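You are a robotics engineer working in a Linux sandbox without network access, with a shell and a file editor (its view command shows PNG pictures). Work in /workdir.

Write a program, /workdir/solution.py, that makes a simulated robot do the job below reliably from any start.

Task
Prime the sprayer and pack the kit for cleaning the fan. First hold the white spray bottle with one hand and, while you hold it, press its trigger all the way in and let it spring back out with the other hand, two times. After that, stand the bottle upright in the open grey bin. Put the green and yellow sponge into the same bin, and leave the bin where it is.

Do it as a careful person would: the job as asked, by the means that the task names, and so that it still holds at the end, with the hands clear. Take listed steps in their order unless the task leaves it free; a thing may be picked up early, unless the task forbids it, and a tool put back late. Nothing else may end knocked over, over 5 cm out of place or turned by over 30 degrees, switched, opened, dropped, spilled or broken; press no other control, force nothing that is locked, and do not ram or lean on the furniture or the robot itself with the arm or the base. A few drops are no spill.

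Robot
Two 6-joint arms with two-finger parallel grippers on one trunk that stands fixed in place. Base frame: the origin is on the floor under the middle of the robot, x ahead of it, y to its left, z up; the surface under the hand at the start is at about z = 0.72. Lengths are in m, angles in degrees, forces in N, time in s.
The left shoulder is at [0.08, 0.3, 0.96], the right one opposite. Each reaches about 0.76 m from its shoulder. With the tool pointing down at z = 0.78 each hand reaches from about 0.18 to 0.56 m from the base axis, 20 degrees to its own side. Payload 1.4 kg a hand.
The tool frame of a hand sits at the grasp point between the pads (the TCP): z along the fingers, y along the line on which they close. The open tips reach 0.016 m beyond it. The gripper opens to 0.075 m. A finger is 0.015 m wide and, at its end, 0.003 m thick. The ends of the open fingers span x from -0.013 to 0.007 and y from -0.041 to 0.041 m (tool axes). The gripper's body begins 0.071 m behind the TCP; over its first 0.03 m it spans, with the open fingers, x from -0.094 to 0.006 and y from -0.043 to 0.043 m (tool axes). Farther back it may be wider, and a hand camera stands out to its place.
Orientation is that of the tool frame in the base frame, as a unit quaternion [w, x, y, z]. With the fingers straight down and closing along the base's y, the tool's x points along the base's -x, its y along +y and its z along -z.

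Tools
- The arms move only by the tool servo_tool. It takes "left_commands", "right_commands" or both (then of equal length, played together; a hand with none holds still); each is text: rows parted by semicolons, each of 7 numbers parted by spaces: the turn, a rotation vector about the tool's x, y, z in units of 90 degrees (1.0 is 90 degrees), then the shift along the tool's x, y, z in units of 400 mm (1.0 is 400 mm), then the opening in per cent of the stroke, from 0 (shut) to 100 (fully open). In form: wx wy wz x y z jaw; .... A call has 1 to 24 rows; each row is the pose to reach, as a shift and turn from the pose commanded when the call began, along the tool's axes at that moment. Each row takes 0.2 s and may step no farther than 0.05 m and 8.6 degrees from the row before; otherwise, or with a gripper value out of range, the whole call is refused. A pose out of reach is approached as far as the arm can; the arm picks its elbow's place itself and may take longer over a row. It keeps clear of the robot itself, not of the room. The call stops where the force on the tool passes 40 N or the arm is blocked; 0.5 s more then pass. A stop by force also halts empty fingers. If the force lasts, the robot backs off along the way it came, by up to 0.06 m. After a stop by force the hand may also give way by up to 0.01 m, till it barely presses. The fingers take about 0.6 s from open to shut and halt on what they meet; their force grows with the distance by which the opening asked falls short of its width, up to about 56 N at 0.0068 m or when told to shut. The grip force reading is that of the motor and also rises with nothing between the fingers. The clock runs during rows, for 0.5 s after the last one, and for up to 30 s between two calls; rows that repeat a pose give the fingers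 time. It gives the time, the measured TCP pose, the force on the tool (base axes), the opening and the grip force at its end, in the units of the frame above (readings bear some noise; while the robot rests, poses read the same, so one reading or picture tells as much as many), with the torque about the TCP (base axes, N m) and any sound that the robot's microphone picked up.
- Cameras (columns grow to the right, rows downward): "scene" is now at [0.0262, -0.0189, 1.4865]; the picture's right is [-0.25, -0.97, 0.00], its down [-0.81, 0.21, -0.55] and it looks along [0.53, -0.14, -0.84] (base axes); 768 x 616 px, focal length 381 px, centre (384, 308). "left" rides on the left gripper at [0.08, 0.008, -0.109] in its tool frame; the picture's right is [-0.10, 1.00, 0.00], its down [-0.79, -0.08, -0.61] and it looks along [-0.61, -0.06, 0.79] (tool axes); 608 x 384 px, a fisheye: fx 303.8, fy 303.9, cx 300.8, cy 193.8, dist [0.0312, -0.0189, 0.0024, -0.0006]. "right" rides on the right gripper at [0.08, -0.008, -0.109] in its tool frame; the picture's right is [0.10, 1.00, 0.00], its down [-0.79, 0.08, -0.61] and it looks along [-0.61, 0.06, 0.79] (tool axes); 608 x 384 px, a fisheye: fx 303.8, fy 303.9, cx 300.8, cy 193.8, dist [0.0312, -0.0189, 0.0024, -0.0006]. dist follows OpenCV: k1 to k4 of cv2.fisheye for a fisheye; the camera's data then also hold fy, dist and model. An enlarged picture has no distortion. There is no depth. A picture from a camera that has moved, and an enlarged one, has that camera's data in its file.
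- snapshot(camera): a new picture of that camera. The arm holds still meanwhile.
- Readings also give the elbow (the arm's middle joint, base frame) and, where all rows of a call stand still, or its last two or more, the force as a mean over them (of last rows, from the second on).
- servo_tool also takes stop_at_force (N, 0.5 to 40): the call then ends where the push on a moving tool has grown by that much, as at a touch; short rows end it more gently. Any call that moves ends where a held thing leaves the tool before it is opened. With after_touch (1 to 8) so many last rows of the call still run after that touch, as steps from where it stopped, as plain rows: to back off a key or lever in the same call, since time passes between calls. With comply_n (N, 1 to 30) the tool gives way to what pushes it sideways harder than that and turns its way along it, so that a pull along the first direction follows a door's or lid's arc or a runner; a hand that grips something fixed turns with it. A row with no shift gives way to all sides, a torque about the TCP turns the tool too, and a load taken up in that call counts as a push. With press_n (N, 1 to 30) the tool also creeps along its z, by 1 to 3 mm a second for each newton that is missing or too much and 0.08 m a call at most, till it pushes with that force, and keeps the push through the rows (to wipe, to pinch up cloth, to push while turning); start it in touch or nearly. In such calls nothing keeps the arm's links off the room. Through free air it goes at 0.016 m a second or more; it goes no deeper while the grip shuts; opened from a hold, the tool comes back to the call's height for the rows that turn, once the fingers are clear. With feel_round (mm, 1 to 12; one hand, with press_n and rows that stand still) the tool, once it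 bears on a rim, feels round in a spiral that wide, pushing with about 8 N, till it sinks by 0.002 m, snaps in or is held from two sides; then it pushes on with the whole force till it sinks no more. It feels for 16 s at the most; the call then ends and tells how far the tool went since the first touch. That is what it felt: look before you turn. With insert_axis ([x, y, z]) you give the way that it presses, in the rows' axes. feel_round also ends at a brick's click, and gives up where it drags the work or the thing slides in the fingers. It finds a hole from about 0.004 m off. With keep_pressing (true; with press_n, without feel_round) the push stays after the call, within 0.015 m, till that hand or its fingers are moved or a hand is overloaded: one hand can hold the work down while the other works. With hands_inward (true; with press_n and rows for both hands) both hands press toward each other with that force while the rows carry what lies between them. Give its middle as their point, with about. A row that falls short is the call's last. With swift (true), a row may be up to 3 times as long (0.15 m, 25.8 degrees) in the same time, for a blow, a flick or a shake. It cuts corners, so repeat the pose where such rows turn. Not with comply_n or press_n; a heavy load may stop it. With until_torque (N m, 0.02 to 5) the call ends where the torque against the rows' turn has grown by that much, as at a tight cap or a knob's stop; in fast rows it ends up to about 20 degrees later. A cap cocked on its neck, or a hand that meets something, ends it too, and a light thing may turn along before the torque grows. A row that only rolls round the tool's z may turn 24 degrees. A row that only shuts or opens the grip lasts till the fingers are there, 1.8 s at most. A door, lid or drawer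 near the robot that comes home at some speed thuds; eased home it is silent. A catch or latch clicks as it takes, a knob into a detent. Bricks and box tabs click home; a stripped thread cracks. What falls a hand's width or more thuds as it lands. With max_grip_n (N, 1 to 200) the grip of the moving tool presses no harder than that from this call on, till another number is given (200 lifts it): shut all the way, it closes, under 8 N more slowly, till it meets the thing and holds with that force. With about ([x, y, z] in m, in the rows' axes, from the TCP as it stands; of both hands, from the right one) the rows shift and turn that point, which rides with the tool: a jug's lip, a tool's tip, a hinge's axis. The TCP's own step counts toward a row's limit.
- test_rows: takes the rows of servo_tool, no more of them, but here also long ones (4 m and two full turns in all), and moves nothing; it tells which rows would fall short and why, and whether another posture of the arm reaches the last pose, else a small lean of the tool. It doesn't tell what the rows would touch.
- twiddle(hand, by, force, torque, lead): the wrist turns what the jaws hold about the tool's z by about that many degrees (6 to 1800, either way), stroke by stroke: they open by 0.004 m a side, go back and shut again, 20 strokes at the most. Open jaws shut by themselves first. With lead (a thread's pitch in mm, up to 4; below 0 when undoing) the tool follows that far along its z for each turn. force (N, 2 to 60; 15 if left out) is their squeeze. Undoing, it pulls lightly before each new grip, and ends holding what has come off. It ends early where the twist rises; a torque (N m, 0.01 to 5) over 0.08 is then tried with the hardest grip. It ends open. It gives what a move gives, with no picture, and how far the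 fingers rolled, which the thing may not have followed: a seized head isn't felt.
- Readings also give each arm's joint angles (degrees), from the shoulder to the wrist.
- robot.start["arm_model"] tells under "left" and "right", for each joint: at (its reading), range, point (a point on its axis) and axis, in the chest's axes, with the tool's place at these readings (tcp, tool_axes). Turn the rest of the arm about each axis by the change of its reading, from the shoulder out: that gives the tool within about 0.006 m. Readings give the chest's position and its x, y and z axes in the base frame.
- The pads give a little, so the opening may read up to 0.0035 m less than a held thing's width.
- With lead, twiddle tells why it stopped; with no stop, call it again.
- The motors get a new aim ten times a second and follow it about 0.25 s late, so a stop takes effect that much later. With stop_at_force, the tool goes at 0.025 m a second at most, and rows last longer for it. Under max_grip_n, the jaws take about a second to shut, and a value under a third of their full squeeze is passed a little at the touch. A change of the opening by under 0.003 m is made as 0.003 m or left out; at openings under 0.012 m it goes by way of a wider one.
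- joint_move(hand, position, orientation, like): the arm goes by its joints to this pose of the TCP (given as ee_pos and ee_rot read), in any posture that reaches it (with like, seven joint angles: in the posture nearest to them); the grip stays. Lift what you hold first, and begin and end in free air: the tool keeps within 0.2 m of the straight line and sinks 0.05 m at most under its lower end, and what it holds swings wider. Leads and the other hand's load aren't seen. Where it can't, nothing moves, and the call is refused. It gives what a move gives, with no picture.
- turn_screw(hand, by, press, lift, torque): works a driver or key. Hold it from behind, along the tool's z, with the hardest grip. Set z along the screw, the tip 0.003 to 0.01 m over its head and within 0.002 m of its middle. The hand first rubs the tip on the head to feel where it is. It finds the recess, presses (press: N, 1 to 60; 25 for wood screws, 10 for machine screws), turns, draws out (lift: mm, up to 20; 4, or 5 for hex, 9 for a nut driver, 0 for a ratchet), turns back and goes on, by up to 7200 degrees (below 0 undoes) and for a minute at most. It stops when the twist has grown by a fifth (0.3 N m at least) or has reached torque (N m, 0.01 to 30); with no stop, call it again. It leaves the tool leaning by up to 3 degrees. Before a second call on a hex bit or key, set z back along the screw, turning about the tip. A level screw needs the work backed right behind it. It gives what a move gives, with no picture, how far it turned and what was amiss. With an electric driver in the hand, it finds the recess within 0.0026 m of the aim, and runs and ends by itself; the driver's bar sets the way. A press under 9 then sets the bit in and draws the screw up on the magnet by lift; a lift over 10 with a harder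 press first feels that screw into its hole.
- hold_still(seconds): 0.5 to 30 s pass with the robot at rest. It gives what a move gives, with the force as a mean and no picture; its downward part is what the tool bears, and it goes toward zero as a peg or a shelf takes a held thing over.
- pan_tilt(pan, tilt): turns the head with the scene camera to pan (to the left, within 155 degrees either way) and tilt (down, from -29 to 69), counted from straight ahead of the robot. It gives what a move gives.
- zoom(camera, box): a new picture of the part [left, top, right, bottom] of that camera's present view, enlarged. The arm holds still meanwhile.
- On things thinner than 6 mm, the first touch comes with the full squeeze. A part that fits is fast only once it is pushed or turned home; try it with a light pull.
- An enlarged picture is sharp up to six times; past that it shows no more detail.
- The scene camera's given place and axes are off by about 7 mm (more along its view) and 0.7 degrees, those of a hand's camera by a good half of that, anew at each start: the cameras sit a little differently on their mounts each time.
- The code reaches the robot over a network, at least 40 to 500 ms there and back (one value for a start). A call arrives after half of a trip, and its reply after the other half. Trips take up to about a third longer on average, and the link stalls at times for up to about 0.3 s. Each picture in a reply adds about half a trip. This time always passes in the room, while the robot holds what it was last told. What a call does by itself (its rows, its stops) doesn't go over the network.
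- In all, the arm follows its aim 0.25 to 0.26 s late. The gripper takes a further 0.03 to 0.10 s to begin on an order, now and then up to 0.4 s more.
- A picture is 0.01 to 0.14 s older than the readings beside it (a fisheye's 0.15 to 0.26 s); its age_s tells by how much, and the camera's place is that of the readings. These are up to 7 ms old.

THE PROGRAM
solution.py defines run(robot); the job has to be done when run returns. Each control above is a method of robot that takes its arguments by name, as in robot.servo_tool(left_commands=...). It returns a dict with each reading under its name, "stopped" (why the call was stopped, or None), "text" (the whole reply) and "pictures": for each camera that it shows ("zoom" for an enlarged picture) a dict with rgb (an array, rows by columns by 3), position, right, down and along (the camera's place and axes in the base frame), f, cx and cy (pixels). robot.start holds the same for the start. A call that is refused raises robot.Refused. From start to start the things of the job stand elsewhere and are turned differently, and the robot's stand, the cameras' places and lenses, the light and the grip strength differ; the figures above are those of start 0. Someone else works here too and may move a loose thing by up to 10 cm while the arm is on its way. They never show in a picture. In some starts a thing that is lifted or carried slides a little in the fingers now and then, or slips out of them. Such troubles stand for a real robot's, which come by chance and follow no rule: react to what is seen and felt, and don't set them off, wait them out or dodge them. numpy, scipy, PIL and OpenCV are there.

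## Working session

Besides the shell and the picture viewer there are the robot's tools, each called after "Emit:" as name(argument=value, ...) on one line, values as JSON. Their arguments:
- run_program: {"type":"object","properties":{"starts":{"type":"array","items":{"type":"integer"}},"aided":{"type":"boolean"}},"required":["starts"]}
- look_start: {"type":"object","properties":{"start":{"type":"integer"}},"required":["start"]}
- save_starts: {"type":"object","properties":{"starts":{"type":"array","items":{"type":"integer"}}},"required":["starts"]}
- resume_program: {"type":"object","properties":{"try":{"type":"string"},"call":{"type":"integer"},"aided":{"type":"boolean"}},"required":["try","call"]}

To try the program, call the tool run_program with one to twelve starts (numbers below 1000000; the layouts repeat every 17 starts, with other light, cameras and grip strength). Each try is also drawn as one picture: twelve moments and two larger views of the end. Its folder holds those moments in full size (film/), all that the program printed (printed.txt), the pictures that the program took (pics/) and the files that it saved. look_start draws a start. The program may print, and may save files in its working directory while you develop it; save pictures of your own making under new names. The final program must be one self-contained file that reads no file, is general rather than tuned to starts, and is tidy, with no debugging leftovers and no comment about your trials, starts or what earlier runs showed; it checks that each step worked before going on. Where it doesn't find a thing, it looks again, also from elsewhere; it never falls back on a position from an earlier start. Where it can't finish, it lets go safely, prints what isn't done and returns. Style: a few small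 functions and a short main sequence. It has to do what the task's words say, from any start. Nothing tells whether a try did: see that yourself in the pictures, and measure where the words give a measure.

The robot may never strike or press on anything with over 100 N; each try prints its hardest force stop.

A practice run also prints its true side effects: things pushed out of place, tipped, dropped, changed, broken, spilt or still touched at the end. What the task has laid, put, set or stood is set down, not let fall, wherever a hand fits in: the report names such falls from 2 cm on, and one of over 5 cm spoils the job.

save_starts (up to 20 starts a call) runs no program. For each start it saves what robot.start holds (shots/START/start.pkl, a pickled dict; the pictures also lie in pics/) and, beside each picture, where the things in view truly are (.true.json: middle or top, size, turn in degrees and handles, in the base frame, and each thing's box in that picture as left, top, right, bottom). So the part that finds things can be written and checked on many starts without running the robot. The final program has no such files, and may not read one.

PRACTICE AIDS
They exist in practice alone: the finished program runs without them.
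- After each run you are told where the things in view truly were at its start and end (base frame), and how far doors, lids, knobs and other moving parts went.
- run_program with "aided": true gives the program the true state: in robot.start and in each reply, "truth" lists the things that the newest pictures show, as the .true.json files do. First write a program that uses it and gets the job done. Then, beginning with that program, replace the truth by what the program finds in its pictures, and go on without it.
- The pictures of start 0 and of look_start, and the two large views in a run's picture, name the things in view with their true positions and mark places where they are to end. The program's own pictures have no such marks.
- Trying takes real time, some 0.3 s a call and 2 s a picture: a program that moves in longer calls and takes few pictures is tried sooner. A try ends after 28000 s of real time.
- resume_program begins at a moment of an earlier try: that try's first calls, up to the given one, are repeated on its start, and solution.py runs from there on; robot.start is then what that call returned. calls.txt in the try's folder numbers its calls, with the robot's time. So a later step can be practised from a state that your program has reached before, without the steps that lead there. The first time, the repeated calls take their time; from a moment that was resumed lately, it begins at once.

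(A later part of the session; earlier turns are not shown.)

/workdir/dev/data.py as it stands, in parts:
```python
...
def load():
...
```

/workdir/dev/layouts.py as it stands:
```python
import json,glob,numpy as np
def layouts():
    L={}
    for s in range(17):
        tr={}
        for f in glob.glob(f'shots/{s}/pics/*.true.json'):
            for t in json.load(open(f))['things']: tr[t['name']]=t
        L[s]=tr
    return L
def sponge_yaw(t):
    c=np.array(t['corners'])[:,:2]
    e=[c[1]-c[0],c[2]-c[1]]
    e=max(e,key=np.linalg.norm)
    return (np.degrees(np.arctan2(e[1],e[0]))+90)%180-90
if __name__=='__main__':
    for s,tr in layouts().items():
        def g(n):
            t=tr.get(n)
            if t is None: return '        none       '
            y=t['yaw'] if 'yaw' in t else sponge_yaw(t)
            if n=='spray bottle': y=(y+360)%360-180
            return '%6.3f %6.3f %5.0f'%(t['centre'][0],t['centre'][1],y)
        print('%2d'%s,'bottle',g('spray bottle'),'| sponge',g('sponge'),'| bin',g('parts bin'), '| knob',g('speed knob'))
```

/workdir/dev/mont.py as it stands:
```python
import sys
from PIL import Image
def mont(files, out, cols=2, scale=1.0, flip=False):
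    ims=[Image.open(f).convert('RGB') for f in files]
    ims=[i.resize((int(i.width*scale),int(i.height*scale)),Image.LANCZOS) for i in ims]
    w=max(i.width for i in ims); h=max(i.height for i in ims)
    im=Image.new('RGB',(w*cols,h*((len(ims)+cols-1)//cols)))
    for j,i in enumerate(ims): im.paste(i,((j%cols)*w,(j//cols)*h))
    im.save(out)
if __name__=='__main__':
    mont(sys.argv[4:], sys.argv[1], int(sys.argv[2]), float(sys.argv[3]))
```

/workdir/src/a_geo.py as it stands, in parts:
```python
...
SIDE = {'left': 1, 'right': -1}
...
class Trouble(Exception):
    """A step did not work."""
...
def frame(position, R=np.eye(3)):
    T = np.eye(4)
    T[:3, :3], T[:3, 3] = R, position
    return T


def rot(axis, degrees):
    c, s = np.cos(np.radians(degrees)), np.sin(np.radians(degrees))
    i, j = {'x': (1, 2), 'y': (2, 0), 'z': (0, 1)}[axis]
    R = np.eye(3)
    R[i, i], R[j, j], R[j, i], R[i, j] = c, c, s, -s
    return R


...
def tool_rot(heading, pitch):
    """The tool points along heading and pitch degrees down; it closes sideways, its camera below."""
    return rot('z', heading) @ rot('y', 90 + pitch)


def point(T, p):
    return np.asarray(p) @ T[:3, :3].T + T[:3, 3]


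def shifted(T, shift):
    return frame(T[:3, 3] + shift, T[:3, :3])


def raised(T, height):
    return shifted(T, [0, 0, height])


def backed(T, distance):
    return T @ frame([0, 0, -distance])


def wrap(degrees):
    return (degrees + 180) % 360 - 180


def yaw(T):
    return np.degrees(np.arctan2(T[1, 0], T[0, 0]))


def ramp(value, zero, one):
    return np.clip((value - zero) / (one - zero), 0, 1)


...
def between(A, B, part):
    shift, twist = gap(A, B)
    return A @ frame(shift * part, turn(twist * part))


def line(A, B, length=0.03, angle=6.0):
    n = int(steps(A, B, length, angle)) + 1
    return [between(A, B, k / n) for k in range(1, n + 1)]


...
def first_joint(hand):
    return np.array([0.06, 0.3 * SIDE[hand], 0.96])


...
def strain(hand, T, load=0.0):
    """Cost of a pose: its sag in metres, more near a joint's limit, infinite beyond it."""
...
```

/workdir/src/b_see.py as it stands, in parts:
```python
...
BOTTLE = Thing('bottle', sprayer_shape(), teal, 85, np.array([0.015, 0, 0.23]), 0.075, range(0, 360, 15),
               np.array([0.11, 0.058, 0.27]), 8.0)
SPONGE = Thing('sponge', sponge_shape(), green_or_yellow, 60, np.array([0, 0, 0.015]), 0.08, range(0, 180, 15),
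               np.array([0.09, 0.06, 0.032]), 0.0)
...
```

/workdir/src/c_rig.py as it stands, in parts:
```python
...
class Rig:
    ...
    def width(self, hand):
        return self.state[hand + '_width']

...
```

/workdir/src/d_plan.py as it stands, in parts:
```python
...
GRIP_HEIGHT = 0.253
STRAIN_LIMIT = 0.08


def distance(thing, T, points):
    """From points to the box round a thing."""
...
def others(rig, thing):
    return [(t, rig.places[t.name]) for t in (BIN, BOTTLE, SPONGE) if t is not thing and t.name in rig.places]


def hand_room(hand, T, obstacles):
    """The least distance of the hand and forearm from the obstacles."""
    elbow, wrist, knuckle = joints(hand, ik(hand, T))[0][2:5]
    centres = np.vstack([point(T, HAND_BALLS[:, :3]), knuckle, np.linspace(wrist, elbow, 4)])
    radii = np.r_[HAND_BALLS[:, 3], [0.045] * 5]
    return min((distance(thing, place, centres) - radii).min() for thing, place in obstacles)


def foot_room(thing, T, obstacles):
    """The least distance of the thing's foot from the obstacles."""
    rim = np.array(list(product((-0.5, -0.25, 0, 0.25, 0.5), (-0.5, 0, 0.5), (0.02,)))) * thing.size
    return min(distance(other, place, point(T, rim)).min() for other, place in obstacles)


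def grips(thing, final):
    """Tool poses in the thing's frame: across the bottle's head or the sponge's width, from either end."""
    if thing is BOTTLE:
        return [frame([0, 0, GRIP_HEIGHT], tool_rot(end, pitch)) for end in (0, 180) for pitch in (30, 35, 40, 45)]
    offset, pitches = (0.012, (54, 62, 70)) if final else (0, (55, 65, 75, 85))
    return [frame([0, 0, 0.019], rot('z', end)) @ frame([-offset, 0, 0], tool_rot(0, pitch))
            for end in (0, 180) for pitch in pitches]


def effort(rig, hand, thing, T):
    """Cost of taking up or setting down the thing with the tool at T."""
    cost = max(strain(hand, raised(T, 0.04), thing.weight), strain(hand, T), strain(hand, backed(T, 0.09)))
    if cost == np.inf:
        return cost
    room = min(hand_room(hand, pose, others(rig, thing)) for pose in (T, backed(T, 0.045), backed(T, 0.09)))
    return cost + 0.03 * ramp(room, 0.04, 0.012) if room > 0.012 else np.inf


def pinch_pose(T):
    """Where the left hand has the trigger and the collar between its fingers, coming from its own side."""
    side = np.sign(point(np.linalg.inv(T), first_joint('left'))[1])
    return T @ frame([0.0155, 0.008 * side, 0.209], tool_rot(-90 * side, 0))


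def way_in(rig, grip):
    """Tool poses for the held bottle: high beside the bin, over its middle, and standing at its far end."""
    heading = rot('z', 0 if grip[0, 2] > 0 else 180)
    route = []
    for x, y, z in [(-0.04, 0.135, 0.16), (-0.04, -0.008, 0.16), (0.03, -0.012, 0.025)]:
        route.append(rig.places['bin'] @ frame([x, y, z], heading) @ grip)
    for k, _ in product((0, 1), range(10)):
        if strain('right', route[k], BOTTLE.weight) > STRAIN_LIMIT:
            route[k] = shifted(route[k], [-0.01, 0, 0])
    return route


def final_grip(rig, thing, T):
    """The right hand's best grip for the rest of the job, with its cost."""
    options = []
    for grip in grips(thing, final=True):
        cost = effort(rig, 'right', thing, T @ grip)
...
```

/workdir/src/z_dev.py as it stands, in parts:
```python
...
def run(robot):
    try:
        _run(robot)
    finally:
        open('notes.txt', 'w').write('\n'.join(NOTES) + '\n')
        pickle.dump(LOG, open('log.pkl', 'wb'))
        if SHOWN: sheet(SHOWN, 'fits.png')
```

View /workdir/start0/pics/000_scene.png

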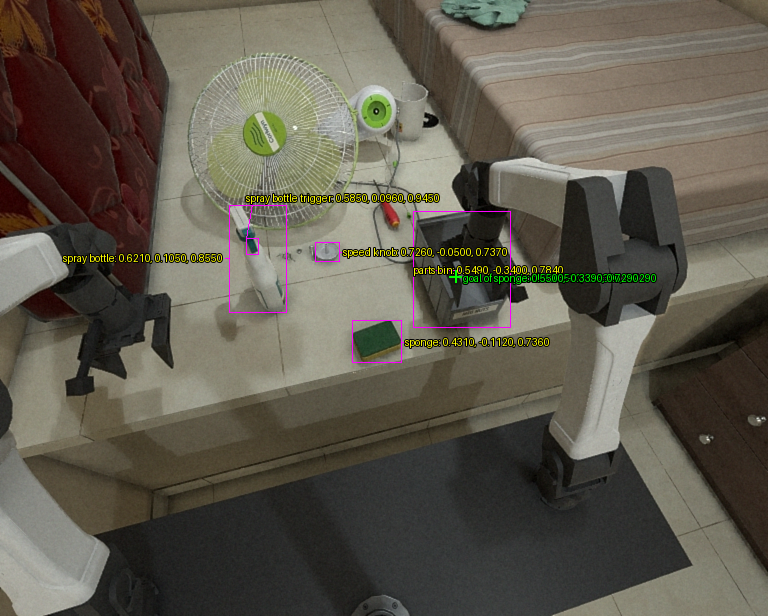

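```bash
cd /workdir && python dev/layouts.py && python dev/t13.py; cat runs/012_start16/printed.txt | cut -c1-200 | head -40
```

```text
 0 bottle  0.621  0.105  -165 | sponge  0.431 -0.112   -82 | bin  0.549 -0.340   -90 | knob  0.726 -0.050   -50
 1 bottle  0.550  0.149   -19 | sponge  0.524 -0.109   -45 | bin  0.549 -0.290   -90 | knob         none       
 2 bottle  0.370  0.361   -80 | sponge  0.310  0.106   -17 | bin  0.399 -0.140   -90 | knob  0.576  0.150   -50
 3 bottle  0.570  0.006    97 | sponge  0.471 -0.113   -61 | bin  0.549 -0.340   -90 | knob  0.726 -0.050   -50
 4 bottle  0.463  0.221   -94 | sponge  0.361  0.074    65 | bin  0.449 -0.240   -90 | knob  0.626  0.050   -50
 5 bottle  0.567  0.289  -153 | sponge  0.502  0.030    79 | bin  0.599 -0.190   -90 | knob         none       
 6 bottle  0.323  0.230  -166 | sponge  0.459  0.088   -89 | bin  0.449 -0.240   -90 | knob  0.626  0.050   -50
 7 bottle  0.547  0.263  -134 | sponge  0.545  0.121     4 | bin  0.549 -0.140   -90 | knob  0.726  0.150   -50
 8 bottle  0.511  0.343  -112 | sponge  0.352  0.034   -24 | bin  0.449 -0.190   -90 | knob  0.626  0.100   -50
 9 bottle  0.382  0.317   109 | sponge  0.370  0.018    29 | bin  0.449 -0.140   -90 | knob  0.626  0.150   -50
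10 bottle  0.490  0.332  -133 | sponge  0.491  0.002    45 | bin  0.549 -0.190   -90 | knob         none       
11 bottle  0.590  0.284   -45 | sponge  0.457 -0.015   -13 | bin  0.499 -0.240   -90 | knob  0.676  0.050   -50
12 bottle  0.489  0.132    73 | sponge  0.420 -0.036    68 | bin  0.499 -0.240   -90 | knob  0.676  0.050   -50
13 bottle  0.412  0.256   -48 | sponge  0.334 -0.118    69 | bin  0.449 -0.290   -90 | knob  0.626  0.000   -50
14 bottle  0.464  0.108  -134 | sponge  0.318 -0.081   -76 | bin  0.449 -0.240   -90 | knob  0.626  0.050   -50
15 bottle  0.470  0.154  -172 | sponge  0.469 -0.042   -12 | bin  0.449 -0.240   -90 | knob  0.626  0.050   -50
16 bottle  0.534  0.121    46 | sponge  0.375  0.022   -25 | bin  0.449 -0.290   -90 | knob  0.626  0.000   -50
 0 direct inf left p35 tw  0 first 0.073 | spot [-0.11   0.425]   90 second 0.041 later 0.066 p45 room 0.094 pack [0.052 0.053 0.066] | sponge inf 6s
 1 direct inf left p45 tw  0 first 0.064 | spot [-0.11   0.375]  -90 second 0.038 later 0.066 p45 room 0.097 pack [0.052 0.053 0.066] | sponge 0.000 4s
 2 direct inf left p45 tw 34 first 0.029 | spot [0.05 0.2 ]  -90 second 0.040 later 0.052 p45 room 0.059 pack [0.051 0.038 0.051] | sponge 0.000 3s
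 3 direct inf left p30 tw 12 first 0.071 | spot [-0.11   0.425]   90 second 0.042 later 0.066 p45 room 0.089 pack [0.052 0.053 0.066] | sponge 0.000 5s
 4 direct inf left p45 tw 24 first 0.036 | spot [-0.11   0.175]    0 second 0.043 later 0.057 p45 room 0.057 pack [0.043 0.045 0.057] | sponge 0.000 6s
 5 direct inf left p45 tw  0 first 0.059 | spot [-0.11   0.375] -135 second 0.039 later 0.096 p30 room 0.047 pack [0.072 0.074 0.086] | sponge inf 1s
 6 direct inf left p45 tw  0 first 0.039 | spot [-0.11   0.225]   75 second 0.038 later 0.057 p45 room 0.050 pack [0.043 0.045 0.057] | sponge 0.000 5s
 7 direct inf left p45 tw  0 first 0.047 | spot [-0.11  0.15] -165 second 0.045 later 0.066 p45 room 0.040 pack [0.061 0.052 0.066] | sponge inf 1s
 8 direct inf left p40 tw  0 first 0.041 | spot [0.05 0.2 ]   90 second 0.051 later 0.061 p40 room 0.065 pack [0.046 0.049 0.061] | sponge 0.000 4s
 9 direct inf left p40 tw 12 first 0.029 | spot [0.05  0.175]   90 second 0.048 later 0.064 p35 room 0.045 pack [0.049 0.052 0.064] | sponge inf 3s
10 direct inf left p45 tw  0 first 0.045 | spot [-0.11  0.3 ] -150 second 0.038 later 0.067 p45 room 0.050 pack [0.06  0.052 0.066] | sponge 0.017 1s
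11 direct inf left p45 tw  0 first 0.053 | spot [-0.11  0.35]   30 second 0.033 later 0.062 p45 room 0.062 pack [0.047 0.049 0.061] | sponge 0.000 3s
12 direct inf left p45 tw 24 first 0.041 | spot [-0.11  0.35] -150 second 0.033 later inf p30 room 0.062 pack [0.06  0.065 0.075] | sponge inf 4s
13 direct inf left p45 tw  0 first 0.039 | spot [-0.11   0.325]   15 second 0.034 later 0.057 p45 room 0.065 pack [0.043 0.045 0.057] | sponge 0.021 8s
14 direct 0.071 left p45 tw-12 first 0.040 | spot [-0.03  0.35]   90 second 0.034 later 0.057 p45 room 0.101 pack [0.043 0.045 0.057] | sponge inf 8s
15 direct inf left p45 tw  0 first 0.052 | spot [-0.03  0.35]   90 second 0.034 later 0.057 p45 room 0.059 pack [0.043 0.045 0.057] | sponge 0.000 5s
16 direct 0.088 left p45 tw-12 first 0.046 | spot [-0.11   0.175]    0 second 0.045 later 0.057 p45 room 0.063 pack [0.043 0.045 0.057] | sponge 0.000 5s
 right t23 err [-3. -3. -1.] dq [ 0.1 -0.7  0.9  0.4 -0.4  0. ] F [-7.9, -6.5, -4.5] w 0.075 0.0
 right t28 err [ 0.  0. -1.] dq [-0.  -0.   0.3 -0.4  0.   0. ] F [-0.4, -1.0, -0.3] w 0.075 0.0
 right t31 err [ 0. -3. -0.] dq [-0.3 -0.5  0.9 -0.4  0.4 -0.3] F [-4.7, -4.6, -1.3] w 0.075 0.1
 right t32 err [1. 1. 1.] dq [ 0.1  0.2 -0.5  0.2 -0.2 -0.3] F [-4.3, -4.0, -2.1] w 0.075 0.0
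shut right t34 err [ 3. -2.  1.] dq [ 0.   0.4 -0.9  0.7 -1.1 -0.5] F [-5.0, -5.1, 0.0] w 0.0239 52.5
      bottle ([0.533, 0.121, 0.855], [0.72, 0.99], 'tilt', 0, 'yaw', -136.0) trig -0.0
load right t38 err [ 3. -0.  4.] dq [ 0.1  0.  -0.7  0.2 -1.  -0.4] F [1.2, 1.4, -6.1] w 0.0239 51.7
      bottle ([0.532, 0.123, 0.855], [0.72, 0.99], 'tilt', 0, 'yaw', -136.0) trig -0.0
lift right t40 err [ 0. -1. -4.] dq [ 0.2  0.5 -0.6  1.  -0.8 -0.1] F [8.1, 6.2, -6.9] w 0.0239 52.3
      bottle ([0.526, 0.122, 0.876], [0.739, 1.012], 'tilt', 2, 'yaw', -136.0) trig -0.0
STOP stopped in row 2 (right hand): the arm was blocked; the commanded pose is now the measured one []
settled right t42 err [0. 0. 0.] dq [0. 0. 0. 0. 0. 0.] F [-0.2, 0.1, -0.4] w 0.0236 51.9
      bottle ([0.509, 0.111, 0.858], [0.718, 0.998], 'tilt', 5, 'yaw', -135.0) trig -0.0
go right t45 err [ -3.  -5. -37.] dq [-0.1  2.3  2.8 -1.2 -0.  -0.4] F [4.7, 3.0, -6.6] w 0.0239 51.9
      bottle ([0.439, 0.049, 0.857], [0.718, 0.995], 'tilt', 3, 'yaw', -136.0) trig -0.0
settled right t49 err [-3. -3. -1.] dq [ 0.  -0.4  0.1  1.2  0.1  0. ] F [-1.7, -1.6, -10.6] w 0.0239 52.0
      bottle ([0.442, 0.056, 0.892], [0.756, 1.027], 'tilt', 2, 'yaw', -136.0) trig -0.0
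go right t53 err [ -5. -10.  16.] dq [-0.2 -8.7 11.5 -8.6 -2.7  2.3] F [-7.5, -1.4, -13.8] w 0.0239 51.6
      bottle ([0.448, 0.0, 1.019], [0.882, 1.156], 'tilt', 4, 'yaw', -94.0) trig -0.0
settled right t55 err [-1. -0. -1.] dq [-0.1 -1.6  3.1 -2.1  0.1 -0.3] F [-13.4, -4.5, -17.6] w 0.0239 52.3
      bottle ([0.447, 0.007, 1.002], [0.867, 1.138], 'tilt', 1, 'yaw', -92.0) trig -0.0
go right t63 err [-2. 17. 13.] dq [ 0.1  4.3 -9.7  7.4  5.6 -2.5] F [-2.5, -4.4, -13.5] w 0.0239 51.6
      bottle ([0.392, -0.072, 1.027], [0.889, 1.166], 'tilt', 4, 'yaw', -175.0) trig -0.0
settled right t65 err [-1.  1.  1.] dq [ 0.1  0.1 -0.4  0.5  0.1  0.2] F [4.1, 3.5, -3.8] w 0.0239 52.2
      bottle ([0.401, -0.085, 1.016], [0.879, 1.153], 'tilt', 3, 'yaw', 179.0) trig -0.0
go right t70 err [ 3. -1. -1.] dq [ 0.3  1.4 -2.2  2.  -2.1 -0.2] F [-0.1, -1.8, -8.6] w 0.0239 52.3
      bottle ([0.401, 0.108, 0.931], [0.795, 1.066], 'tilt', 1, 'yaw', -152.0) trig -0.0
settled right t74 err [-1.  1. -2.] dq [ 0.1 -0.   0.5 -0.6 -0.  -0.3] F [3.3, 5.3, -6.1] w 0.0239 52.2
      bottle ([0.396, 0.114, 0.93], [0.794, 1.067], 'tilt', 2, 'yaw', -151.0) trig -0.0
go right t76 err [-1. -5.  5.] dq [ 0.1 -0.9 -0.1  1.4 -1.3  0.9] F [-5.4, -4.1, -8.8] w 0.0239 52.0
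      bottle ([0.442, 0.127, 0.888], [0.751, 1.024], 'tilt', 2, 'yaw', -138.0) trig -0.0
settled right t80 err [1. 2. 1.] dq [-0.   0.2 -0.2 -0.5  0.3  0. ] F [1.8, 2.4, -4.2] w 0.0239 52.0
      bottle ([0.446, 0.135, 0.883], [0.747, 1.02], 'tilt', 2, 'yaw', -136.0) trig -0.0
```

View /workdir/runs/012_start16/film.png

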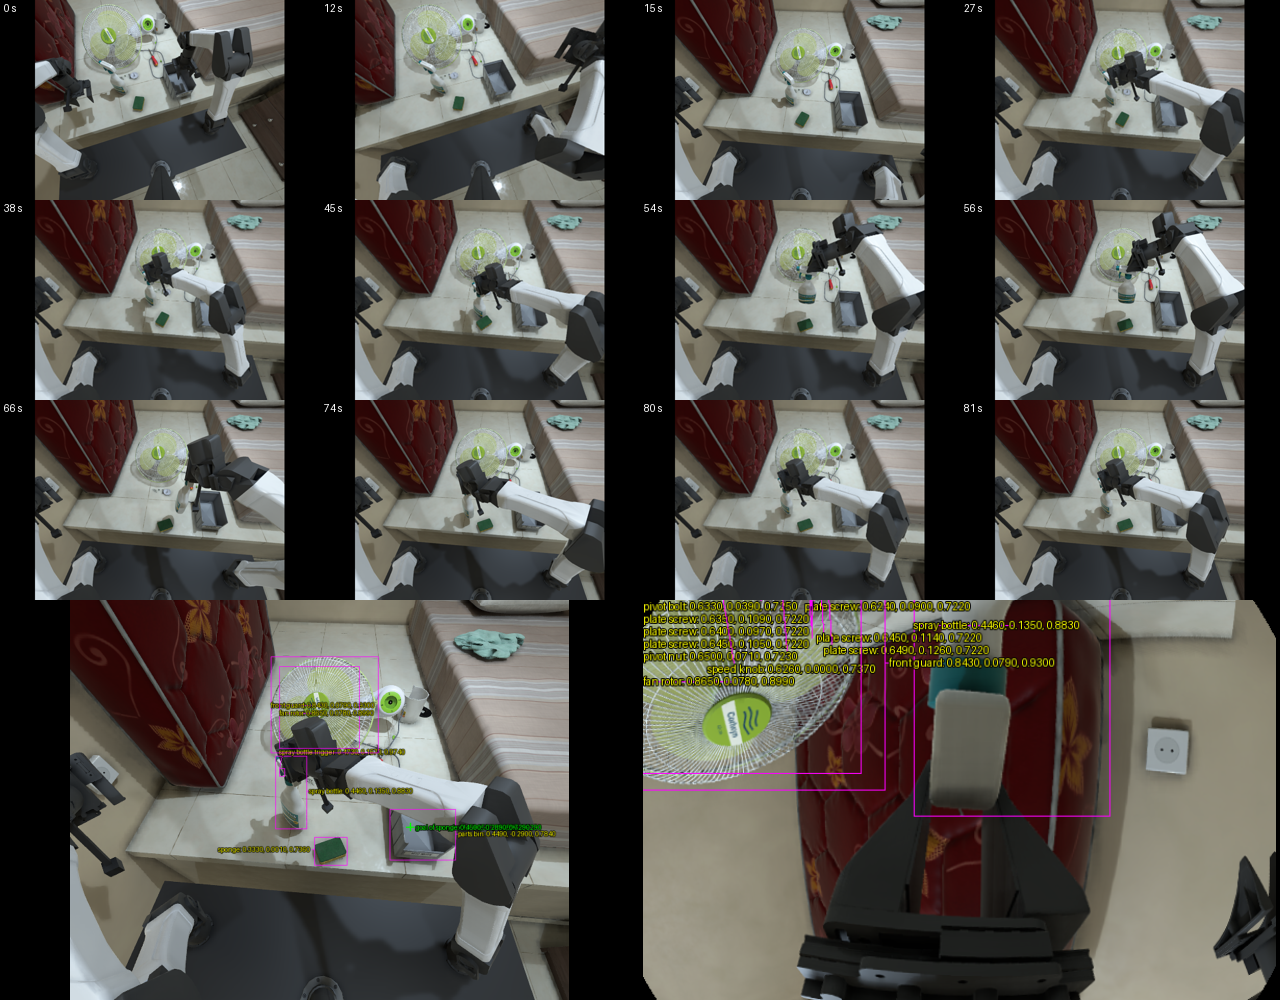

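```bash
cd /workdir && python - <<'E'
import json
for t in json.load(open('shots/0/pics/000_scene.true.json'))['things']:
    if t['name'] in ('spray bottle','parts bin','sponge','spray bottle trigger') or 'goal' in t['name']: print(t)
E
ls runs/005_start3/pics runs/004_start6/pics | head -40; cat dev/t12.py
```

```text
{'name': 'spray bottle', 'centre': [0.621, 0.105, 0.855], 'size': [0.111, 0.058, 0.27], 'yaw': 15.0, 'tilt': 0, 'foot_top_z': [0.72, 0.99], 'box': [229, 205, 286, 312]}
{'name': 'spray bottle trigger', 'centre': [0.585, 0.096, 0.945], 'handles': [[0.579, 0.094, 0.94]], 'moves': 'turns', 'axis': [0.26, -0.97, 0.0], 'pivot': [0.589, 0.097, 0.968], 'now': -0.0, 'shut_open': [0.0, 20.0], 'box': [246, 238, 258, 254]}
{'name': 'parts bin', 'centre': [0.549, -0.34, 0.784], 'size': [0.15, 0.235, 0.125], 'yaw': -90.0, 'tilt': 1, 'foot_top_z': [0.72, 0.849], 'handles': [[0.434, -0.34, 0.785]], 'box': [413, 211, 510, 327]}
{'name': 'sponge', 'centre': [0.431, -0.112, 0.736], 'corners': [[0.467, -0.152, 0.723], [0.454, -0.063, 0.749], [0.395, -0.072, 0.723], [0.408, -0.161, 0.723]], 'top_z': 0.752, 'box': [352, 320, 401, 362]}
runs/004_start6/pics:
000_left.json
000_left.png
000_right.json
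000_right.png
000_scene.json
000_scene.png
005_scene.json
005_scene.png
006_zoom.json
006_zoom.png
007_zoom.json
007_zoom.png
008_zoom.json
008_zoom.png

runs/005_start3/pics:
000_left.json
000_left.png
000_right.json
000_right.png
000_scene.json
000_scene.png
005_scene.json
005_scene.png
006_zoom.json
006_zoom.png
007_zoom.json
007_zoom.png
008_zoom.json
008_zoom.png
exec(open('dev/geo.py').read()); exec(open('dev/rig.py').read()); exec(open('dev/see.py').read())
import sys; sys.path.insert(0,'dev'); import data, layouts
D=data.load()
def yaw(T): return np.degrees(np.arctan2(T[1,0],T[0,0]))
for s,(pics,tr) in D.items():
    line_=[]
    for thing,k,Tt in ((BOTTLE,1,bottle_T(tr['spray bottle'])),(BIN,2,frame(np.r_[tr['parts bin']['centre'][:2],.72])),(SPONGE,3,frame(np.r_[tr['sponge']['centre'][:2],.72],rot('z',layouts.sponge_yaw(tr['sponge']))))):
        t0=time.time()
        Ts,m=search(pics[0],thing,np.array([0.48,0.03]),0.55)
        T,sc=fit(pics[k],thing,Ts[0],ON_TABLE)
        e=wrap(yaw(T)-yaw(Tt))
        if thing is SPONGE: e=(e+90)%180-90
        line_.append('%s %s %s %4.1f %.2f (%.1fs)'%(thing.name,[float(a) for a in m],((T-Tt)[:2,3]*1000).round(),e,sc,time.time()-t0))
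    print(s,' | '.join(line_))
sheet(SHOWN[:30],'tmp/a.png')
```

```bash
cd /workdir && python dev/mont.py tmp/a.png 3 0.55 runs/004_start6/pics/00[678]_zoom.png runs/005_start3/pics/00[678]_zoom.png
```

```text
(no output)
```

View /workdir/tmp/a.png

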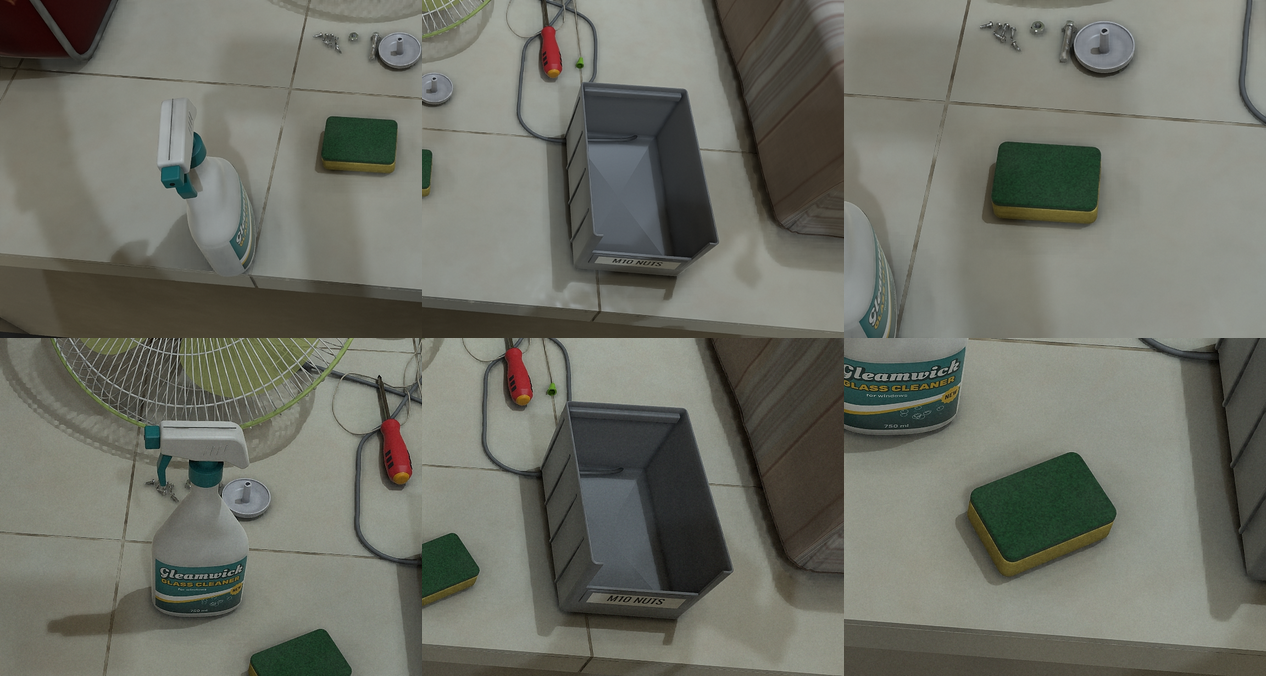

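```bash
cd /workdir && cat > build.py <<'E'
import sys, re
parts = ['a_geo.py', 'b_see.py', 'c_rig.py', 'd_plan.py', 'e_job.py']
src = ''.join(open('src/' + f).read() for f in parts)
if len(sys.argv) > 1 and sys.argv[1] == 'final':
    src = ''.join(l for l in src.splitlines(True) if '#DEV' not in l)
else:
    for extra in sys.argv[1:]:
        src += '\n' + open(extra).read()
    src += open('src/z_dev.py').read()
open('solution.py', 'w').write(src)
compile(src, 'solution.py', 'exec')
print(len(src.splitlines()), 'lines')
E
python - <<'E'
import re
p='/workdir/src/d_plan.py'
s=open(p).read()
s=s[:s.index('def grips(')]+'''def grips(thing, final):
    """Tool poses in the thing's frame, across the bottle's head or the sponge's width."""
    if thing is BOTTLE:
        ends = (0,) if final else (0, 180)
        return [frame([0, 0, GRIP_HEIGHT], tool_rot(end, pitch)) for end in ends for pitch in (30, 35, 40, 45)]
    offset, pitches = (0.012, (54, 62, 70)) if final else (0, (55, 65, 75, 85))
    return [spun(np.eye(4), end) @ frame([-offset, 0, 0.021], tool_rot(0, pitch)) for end in (0, 180) for pitch in pitches]


def effort(rig, hand, thing, T):
    """Cost of taking up or setting down the thing with the tool at T."""
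    cost = max(strain(hand, raised(T, 0.04), thing.weight), strain(hand, T), strain(hand, backed(T, STANDOFF)))
    if cost == np.inf:
        return cost
    room = min(hand_room(hand, backed(T, back), others(rig, thing)) for back in (0, STANDOFF / 2, STANDOFF))
    return cost + 0.03 * ramp(room, 0.04, 0.012) if room > 0.012 else np.inf


def pinch_pose(T):
    """Where the left hand, coming from the side, has the trigger and the collar between its fingers."""
    return T @ frame([0.0155, 0.008, 0.209], tool_rot(-90, 0))


def way_in(place, grip):
    """Tool poses for the held bottle: high beside the bin, over its middle, and just above its far end."""
    route = [place @ frame(p) @ grip for p in [(-0.04, 0.135, 0.16), (-0.04, -0.008, 0.16), BOTTLE_BERTH + [0, 0, 0.025]]]
    for k, _ in product((0, 1), range(10)):
        if strain('right', route[k], BOTTLE.weight) > STRAIN_LIMIT:
            route[k] = shifted(route[k], [-0.01, 0, 0])
    return route


def final_grip(rig, thing, T):
    """The right hand's best grip for the rest of the job, with its cost."""
    options = []
    for grip in grips(thing, final=True):
        cost = effort(rig, 'right', thing, T @ grip)
        if thing is BOTTLE and cost < np.inf:
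            pinch = raised(pinch_pose(T), HOLD_HEIGHT)
            cost = max(cost, strain('left', pinch), strain('left', backed(pinch, STANDOFF)),
                       *(strain('right', pose, BOTTLE.weight) for pose in way_in(rig.places['bin'], grip)))
        options.append((cost, grip))
    return min(options, key=lambda option: option[0])


def free_spots(rig, thing):
    """Poses on the table beside the bin where the thing has room and the right hand could take it."""
    spots = []
    for x, y in product(np.arange(-0.11, 0.06, 0.04), np.arange(0.15, 0.46, 0.025)):
        p = point(rig.places['bin'], [x, y, 0])
        for heading in (-15, 0, 15, 30, 45, 60, 75, 90):
            T = frame(p, rot('z', heading))
            room = foot_room(thing, T, others(rig, thing))
            if room > 0.02 and np.linalg.norm((p - first_joint('right'))[:2]) < 0.66:
                cost = final_grip(rig, thing, T)[0] + 0.03 * ramp(room, 0.05, 0.02) + 0.01 * (x < -0.1)
                if cost < np.inf:
                    spots.append((cost, T))
    return spots


def plan_relay(rig, thing, T):
    """Hand, grip, twist and spot for bringing the thing into the right hand's reach.

    With a twist the jaws close askew on the bottle's head and so turn it into line with the hand.
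    """
    spots, plans = free_spots(rig, thing), []
    twists = (0, 12, -12, 24, -24, 34, -34) if thing is BOTTLE else (0,)
    for hand, grip in product(SIDE, grips(thing, final=False)):
        first, twist = min((effort(rig, hand, thing, spun(T, a) @ grip) + abs(a) / 1000, a) for a in twists)
        if first < np.inf:
            for later, spot in spots:
                second = effort(rig, hand, thing, spot @ grip)
                plans.append((first ** 3 + second ** 3 + later ** 3, hand, grip, twist, spot))
    for cost, hand, grip, twist, spot in sorted(plans, key=lambda plan: plan[0]):
        way = line(raised(spun(T, twist), CARRY_HEIGHT), raised(spot, CARRY_HEIGHT))
        if cost < np.inf and all(strain(hand, pose @ grip, thing.weight) < 0.1 for pose in way):
            return hand, grip, twist, spot
    raise Trouble(f'no hand can take the {thing.name} where it is')
'''
s=s.replace('''STRAIN_LIMIT = 0.08
''','''STRAIN_LIMIT = 0.08
STANDOFF, HOLD_HEIGHT, CARRY_HEIGHT = 0.10, 0.025, 0.04
BOTTLE_BERTH, SPONGE_BERTH = np.array([0.04, -0.012, 0]), np.array([-0.06, 0.005, 0])
''')
open(p,'w').write(s)
p='/workdir/src/a_geo.py'
s=open(p).read()
s=s.replace('''def wrap(degrees):''','''def spun(T, degrees):
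    return T @ frame([0, 0, 0], rot('z', degrees))


def wrap(degrees):''')
open(p,'w').write(s)
E
cat > dev/t13.py <<'E'
import sys; sys.path.insert(0,'dev')
src=''.join(open('src/'+f).read() for f in ('a_geo.py','b_see.py','c_rig.py','d_plan.py'))+'\ndef run(r): pass\n'+open('src/z_dev.py').read()
exec(src)
import layouts
class R: pass
pitch=lambda g: np.degrees(np.arcsin(-g[2,2]))
for s,tr in layouts.layouts().items():
    rig=R(); t=tr['spray bottle']; Rz=rot('z',t['yaw']+180)
    B=frame(np.r_[t['centre'][:2],.72]-Rz@[.0055,0,0],Rz)
    S=frame(np.r_[tr['sponge']['centre'][:2],.72],rot('z',layouts.sponge_yaw(tr['sponge'])))
    N=frame(np.r_[tr['parts bin']['centre'][:2],.72])
    rig.places=dict(bottle=B,sponge=S,bin=N)
    t0=time.time()
    out='%2d direct %.3f'%(s,final_grip(rig,BOTTLE,B)[0])
    try:
        hand,grip,twist,spot=plan_relay(rig,BOTTLE,B)
        c,g2=final_grip(rig,BOTTLE,spot)
        room=min(foot_room(BOTTLE,p,others(rig,BOTTLE)) for p in line(B,spot))
        out+=' %s p%.0f tw%3d first %.3f | spot %s %4.0f second %.3f later %.3f p%.0f room %.3f way %.3f'%(hand,pitch(grip),twist,effort(rig,hand,BOTTLE,spun(B,twist)@grip),(spot-N)[:2,3],yaw(spot),effort(rig,hand,BOTTLE,spot@grip),c,pitch(g2),foot_room(BOTTLE,spot,others(rig,BOTTLE)),room)
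    except Trouble as e: out+=str(e)
    rig.places['bottle']=N@frame(BOTTLE_BERTH)
    c=final_grip(rig,SPONGE,S)[0]
    out+=' | sponge %.3f'%c
    if c==np.inf:
        try:
            hand,grip,twist,spot=plan_relay(rig,SPONGE,S)
            out+=' %s p%.0f %s %.0f'%(hand,pitch(grip),(spot-N)[:2,3],yaw(spot))
        except Trouble as e: out+=str(e)
    print(out,'%.0fs'%(time.time()-t0),flush=True)
E
python dev/t13.py
```

```text
 0 direct inf left p35 tw  0 first 0.073 | spot [-0.07  0.4 ]   90 second 0.046 later 0.072 p40 room 0.068 way 0.068 | sponge inf left p55 [0.01  0.425] 30 9s
 1 direct inf left p45 tw  0 first 0.064 | spot [-0.07   0.375]   30 second 0.042 later 0.069 p45 room 0.111 way 0.111 | sponge 0.000 4s
 2 direct inf left p45 tw-34 first 0.030 | spot [0.05 0.2 ]   90 second 0.040 later 0.052 p45 room 0.059 way 0.008 | sponge 0.000 3s
 3 direct inf left p30 tw 12 first 0.071 | spot [-0.07  0.4 ]   90 second 0.047 later 0.072 p40 room 0.064 way 0.040 | sponge 0.000 5s
 4 direct inf left p45 tw 24 first 0.036 | spot [-0.07   0.175]    0 second 0.047 later 0.058 p45 room 0.057 way 0.000 | sponge 0.000 6s
 5 direct infno hand can take the bottle where it is | sponge inf left p65 [-0.11   0.325] 75 2s
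 6 direct inf left p45 tw  0 first 0.039 | spot [-0.11   0.225]   75 second 0.038 later 0.058 p45 room 0.050 way 0.034 | sponge 0.000 5s
 7 direct inf left p45 tw  0 first 0.047 | spot [-0.11   0.175]   90 second 0.042 later 0.067 p45 room 0.034 way 0.000 | sponge inf left p75 [-0.07   0.225] 0 3s
 8 direct inf left p40 tw  0 first 0.041 | spot [0.05 0.2 ]   90 second 0.051 later 0.062 p40 room 0.065 way 0.062 | sponge 0.000 4s
 9 direct inf left p40 tw 24 first 0.034 | spot [0.05  0.175]   90 second 0.048 later 0.065 p35 room 0.045 way 0.033 | sponge inf right p85 [-0.07  0.2 ] -15 6s
10 direct infno hand can take the bottle where it is | sponge 0.017 1s
11 direct inf left p45 tw  0 first 0.053 | spot [-0.07   0.375]   30 second 0.037 later 0.067 p45 room 0.063 way 0.063 | sponge 0.000 3s
12 direct 0.077 left p40 tw 24 first 0.042 | spot [-0.07  0.35]   90 second 0.037 later 0.063 p45 room 0.039 way 0.039 | sponge inf left p75 [-0.07   0.375] 75 8s
13 direct inf left p45 tw  0 first 0.039 | spot [-0.07  0.35]   15 second 0.038 later 0.058 p45 room 0.084 way 0.084 | sponge 0.021 8s
14 direct inf left p45 tw-12 first 0.040 | spot [-0.03  0.35]   90 second 0.034 later 0.058 p45 room 0.101 way 0.101 | sponge inf left p55 [0.01  0.275] 0 11s
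15 direct inf left p45 tw  0 first 0.052 | spot [-0.03  0.35]   90 second 0.034 later 0.058 p45 room 0.059 way 0.059 | sponge 0.000 6s
16 direct 0.088 left p45 tw-12 first 0.046 | spot [-0.07   0.175]    0 second 0.051 later 0.058 p45 room 0.062 way 0.000 | sponge 0.000 5s
```

```bash
cd /workdir && python - <<'E'
p='/workdir/src/d_plan.py'
s=open(p).read()
s=s.replace('''        ends = (0,) if final else (0, 180)
        return [frame([0, 0, GRIP_HEIGHT], tool_rot(end, pitch)) for end in ends for pitch in (30, 35, 40, 45)]''','''        return [frame([0, 0, GRIP_HEIGHT], tool_rot(end, pitch)) for end in (0, 180) for pitch in (30, 35, 40, 45)]''')
s=s.replace('''    """Where the left hand, coming from the side, has the trigger and the collar between its fingers."""
    return T @ frame([0.0155, 0.008, 0.209], tool_rot(-90, 0))''','''    """Where the left hand, coming from its own side, has the trigger and the collar between its fingers."""
    side = np.sign(point(np.linalg.inv(T), first_joint('left'))[1])
    return T @ frame([0.0155, 0.008 * side, 0.209], tool_rot(-90 * side, 0))''')
s=s.replace('''    route = [place @ frame(p) @ grip for p in [(-0.04, 0.135, 0.16), (-0.04, -0.008, 0.16), BOTTLE_BERTH + [0, 0, 0.025]]]
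''','''    route = [lengthwise(place @ frame(p), grip)
             for p in [(-0.04, 0.135, 0.16), (-0.04, -0.008, 0.16), BOTTLE_BERTH + [0, 0, 0.025]]]
''')
s=s.replace('''def way_in(place, grip):''','''def lengthwise(place, grip):
    """The tool's pose with the held thing at a place, the fingers pointing along its x."""
    return spun(place, 0 if grip[0, 2] > 0 else 180) @ grip


def way_in(place, grip):''')
s=s[:s.index('def free_spots')]+'''def way_room(rig, thing, T, spot):
    return min(foot_room(thing, between(T, spot, part), others(rig, thing)) for part in np.linspace(0.2, 1, 7))


def free_spots(rig, thing, T):
    """Poses on the table beside the bin where the thing has room and the right hand could take it."""
    spots = []
    for x, y in product(np.arange(-0.11, 0.06, 0.04), np.arange(0.15, 0.46, 0.025)):
        p = point(rig.bench, [x, y, 0])
        for heading in range(-15, 91, 15):
            spot = frame(p, rot('z', heading))
            room = foot_room(thing, spot, others(rig, thing))
            if room > 0.02 and np.linalg.norm((p - first_joint('right'))[:2]) < 0.66:
                cost = final_grip(rig, thing, spot)[0] + 0.03 * ramp(room, 0.05, 0.02) + 0.01 * (x < -0.1)
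                if cost < np.inf:
                    cost += 0.01 * ramp(way_room(rig, thing, T, spot), 0.02, 0) + 0.02 * np.linalg.norm(p - T[:3, 3])
                    spots += [(cost, spot), (cost, spun(spot, 180))]
    return spots


def plan_relay(rig, thing, T):
    """Hand, grip, twist and spot for bringing the thing into the right hand's reach.

    With a twist the jaws close askew on the bottle's head and so turn it into line with the hand.
    """
    spots, plans = free_spots(rig, thing, T), []
    twists = (0, 12, -12, 24, -24, 34, -34) if thing is BOTTLE else (0,)
    for hand, grip in product(SIDE, grips(thing, final=False)):
        first, twist = min((effort(rig, hand, thing, spun(T, a) @ grip) + abs(a) / 1000, a) for a in twists)
        if first < np.inf:
            for later, spot in spots:
                second = effort(rig, hand, thing, spot @ grip)
                plans.append((first ** 3 + second ** 3 + later ** 3, hand, grip, twist, spot))
    for cost, hand, grip, twist, spot in sorted(plans, key=lambda plan: plan[0]):
        way = line(raised(spun(T, twist), CARRY_HEIGHT), raised(spot, CARRY_HEIGHT))
        if cost < np.inf and final_grip(rig, thing, spot)[0] < np.inf:
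            if all(strain(hand, pose @ grip, thing.weight) < 0.1 for pose in way):
                return hand, grip, twist, spot
    raise Trouble(f'no hand can take the {thing.name} where it is')
'''
open(p,'w').write(s)
E
sed -i 's/rig.places=dict(bottle=B,sponge=S,bin=N)/rig.places=dict(bottle=B,sponge=S,bin=N); rig.bench=N/' dev/t13.py
python dev/t13.py
```

```text
 0 direct inf left p35 tw  0 first 0.073 | spot [-0.07  0.4 ] -150 second 0.046 later 0.068 p45 room 0.071 way 0.071 | sponge inf left p55 [-0.07   0.225] -15 12s
 1 direct inf left p45 tw  0 first 0.064 | spot [-0.07   0.375]   30 second 0.042 later 0.069 p45 room 0.111 way 0.111 | sponge 0.000 5s
 2 direct inf left p45 tw 34 first 0.029 | spot [0.05  0.225]  -90 second 0.038 later 0.058 p40 room 0.059 way 0.036 | sponge 0.000 3s
 3 direct inf left p30 tw 12 first 0.071 | spot [-0.07   0.375] -150 second 0.048 later 0.067 p45 room 0.051 way 0.051 | sponge 0.000 6s
 4 direct inf left p40 tw 24 first 0.037 | spot [0.05 0.25]  -90 second 0.051 later 0.063 p40 room 0.073 way 0.037 | sponge 0.000 6s
 5 direct inf left p45 tw  0 first 0.059 | spot [-0.11   0.375] -150 second 0.045 later 0.092 p30 room 0.058 way 0.058 | sponge inf left p55 [-0.07   0.225] -165 2s
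 6 direct inf left p45 tw  0 first 0.039 | spot [-0.07  0.2 ]  180 second 0.046 later 0.058 p45 room 0.053 way 0.008 | sponge 0.000 6s
 7 direct inf left p45 tw  0 first 0.047 | spot [-0.07  0.15] -165 second 0.049 later 0.067 p45 room 0.033 way 0.000 | sponge inf left p55 [-0.03  0.25] 30 3s
 8 direct inf left p40 tw  0 first 0.041 | spot [0.05 0.2 ]   90 second 0.051 later 0.062 p40 room 0.065 way 0.062 | sponge 0.000 4s
 9 direct inf left p35 tw 24 first 0.035 | spot [0.05 0.2 ]   90 second 0.047 later 0.067 p35 room 0.047 way 0.040 | sponge inf right p85 [-0.07  0.2 ] -15 7s
10 direct inf left p45 tw  0 first 0.045 | spot [-0.11  0.3 ] -150 second 0.038 later 0.067 p45 room 0.050 way 0.050 | sponge 0.017 2s
11 direct inf left p45 tw  0 first 0.053 | spot [-0.07   0.375]   30 second 0.037 later 0.067 p45 room 0.063 way 0.063 | sponge 0.000 3s
12 direct 0.077 left p40 tw 24 first 0.042 | spot [-0.07   0.375] -150 second 0.039 later 0.067 p45 room 0.067 way 0.066 | sponge inf left p55 [-0.07  0.2 ] 165 10s
13 direct inf left p45 tw  0 first 0.039 | spot [-0.03  0.4 ]  -90 second 0.034 later 0.058 p45 room 0.137 way 0.137 | sponge 0.021 9s
14 direct 0.071 left p45 tw-12 first 0.040 | spot [-0.03  0.35]   90 second 0.034 later 0.058 p45 room 0.101 way 0.101 | sponge inf left p55 [-0.07  0.2 ] -15 13s
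15 direct inf left p45 tw  0 first 0.052 | spot [-0.03  0.35]   90 second 0.034 later 0.058 p45 room 0.059 way 0.059 | sponge 0.000 7s
16 direct 0.088 left p45 tw-12 first 0.046 | spot [-0.03  0.45]   30 second 0.037 later 0.073 p40 room 0.052 way 0.052 | sponge 0.000 6s
```

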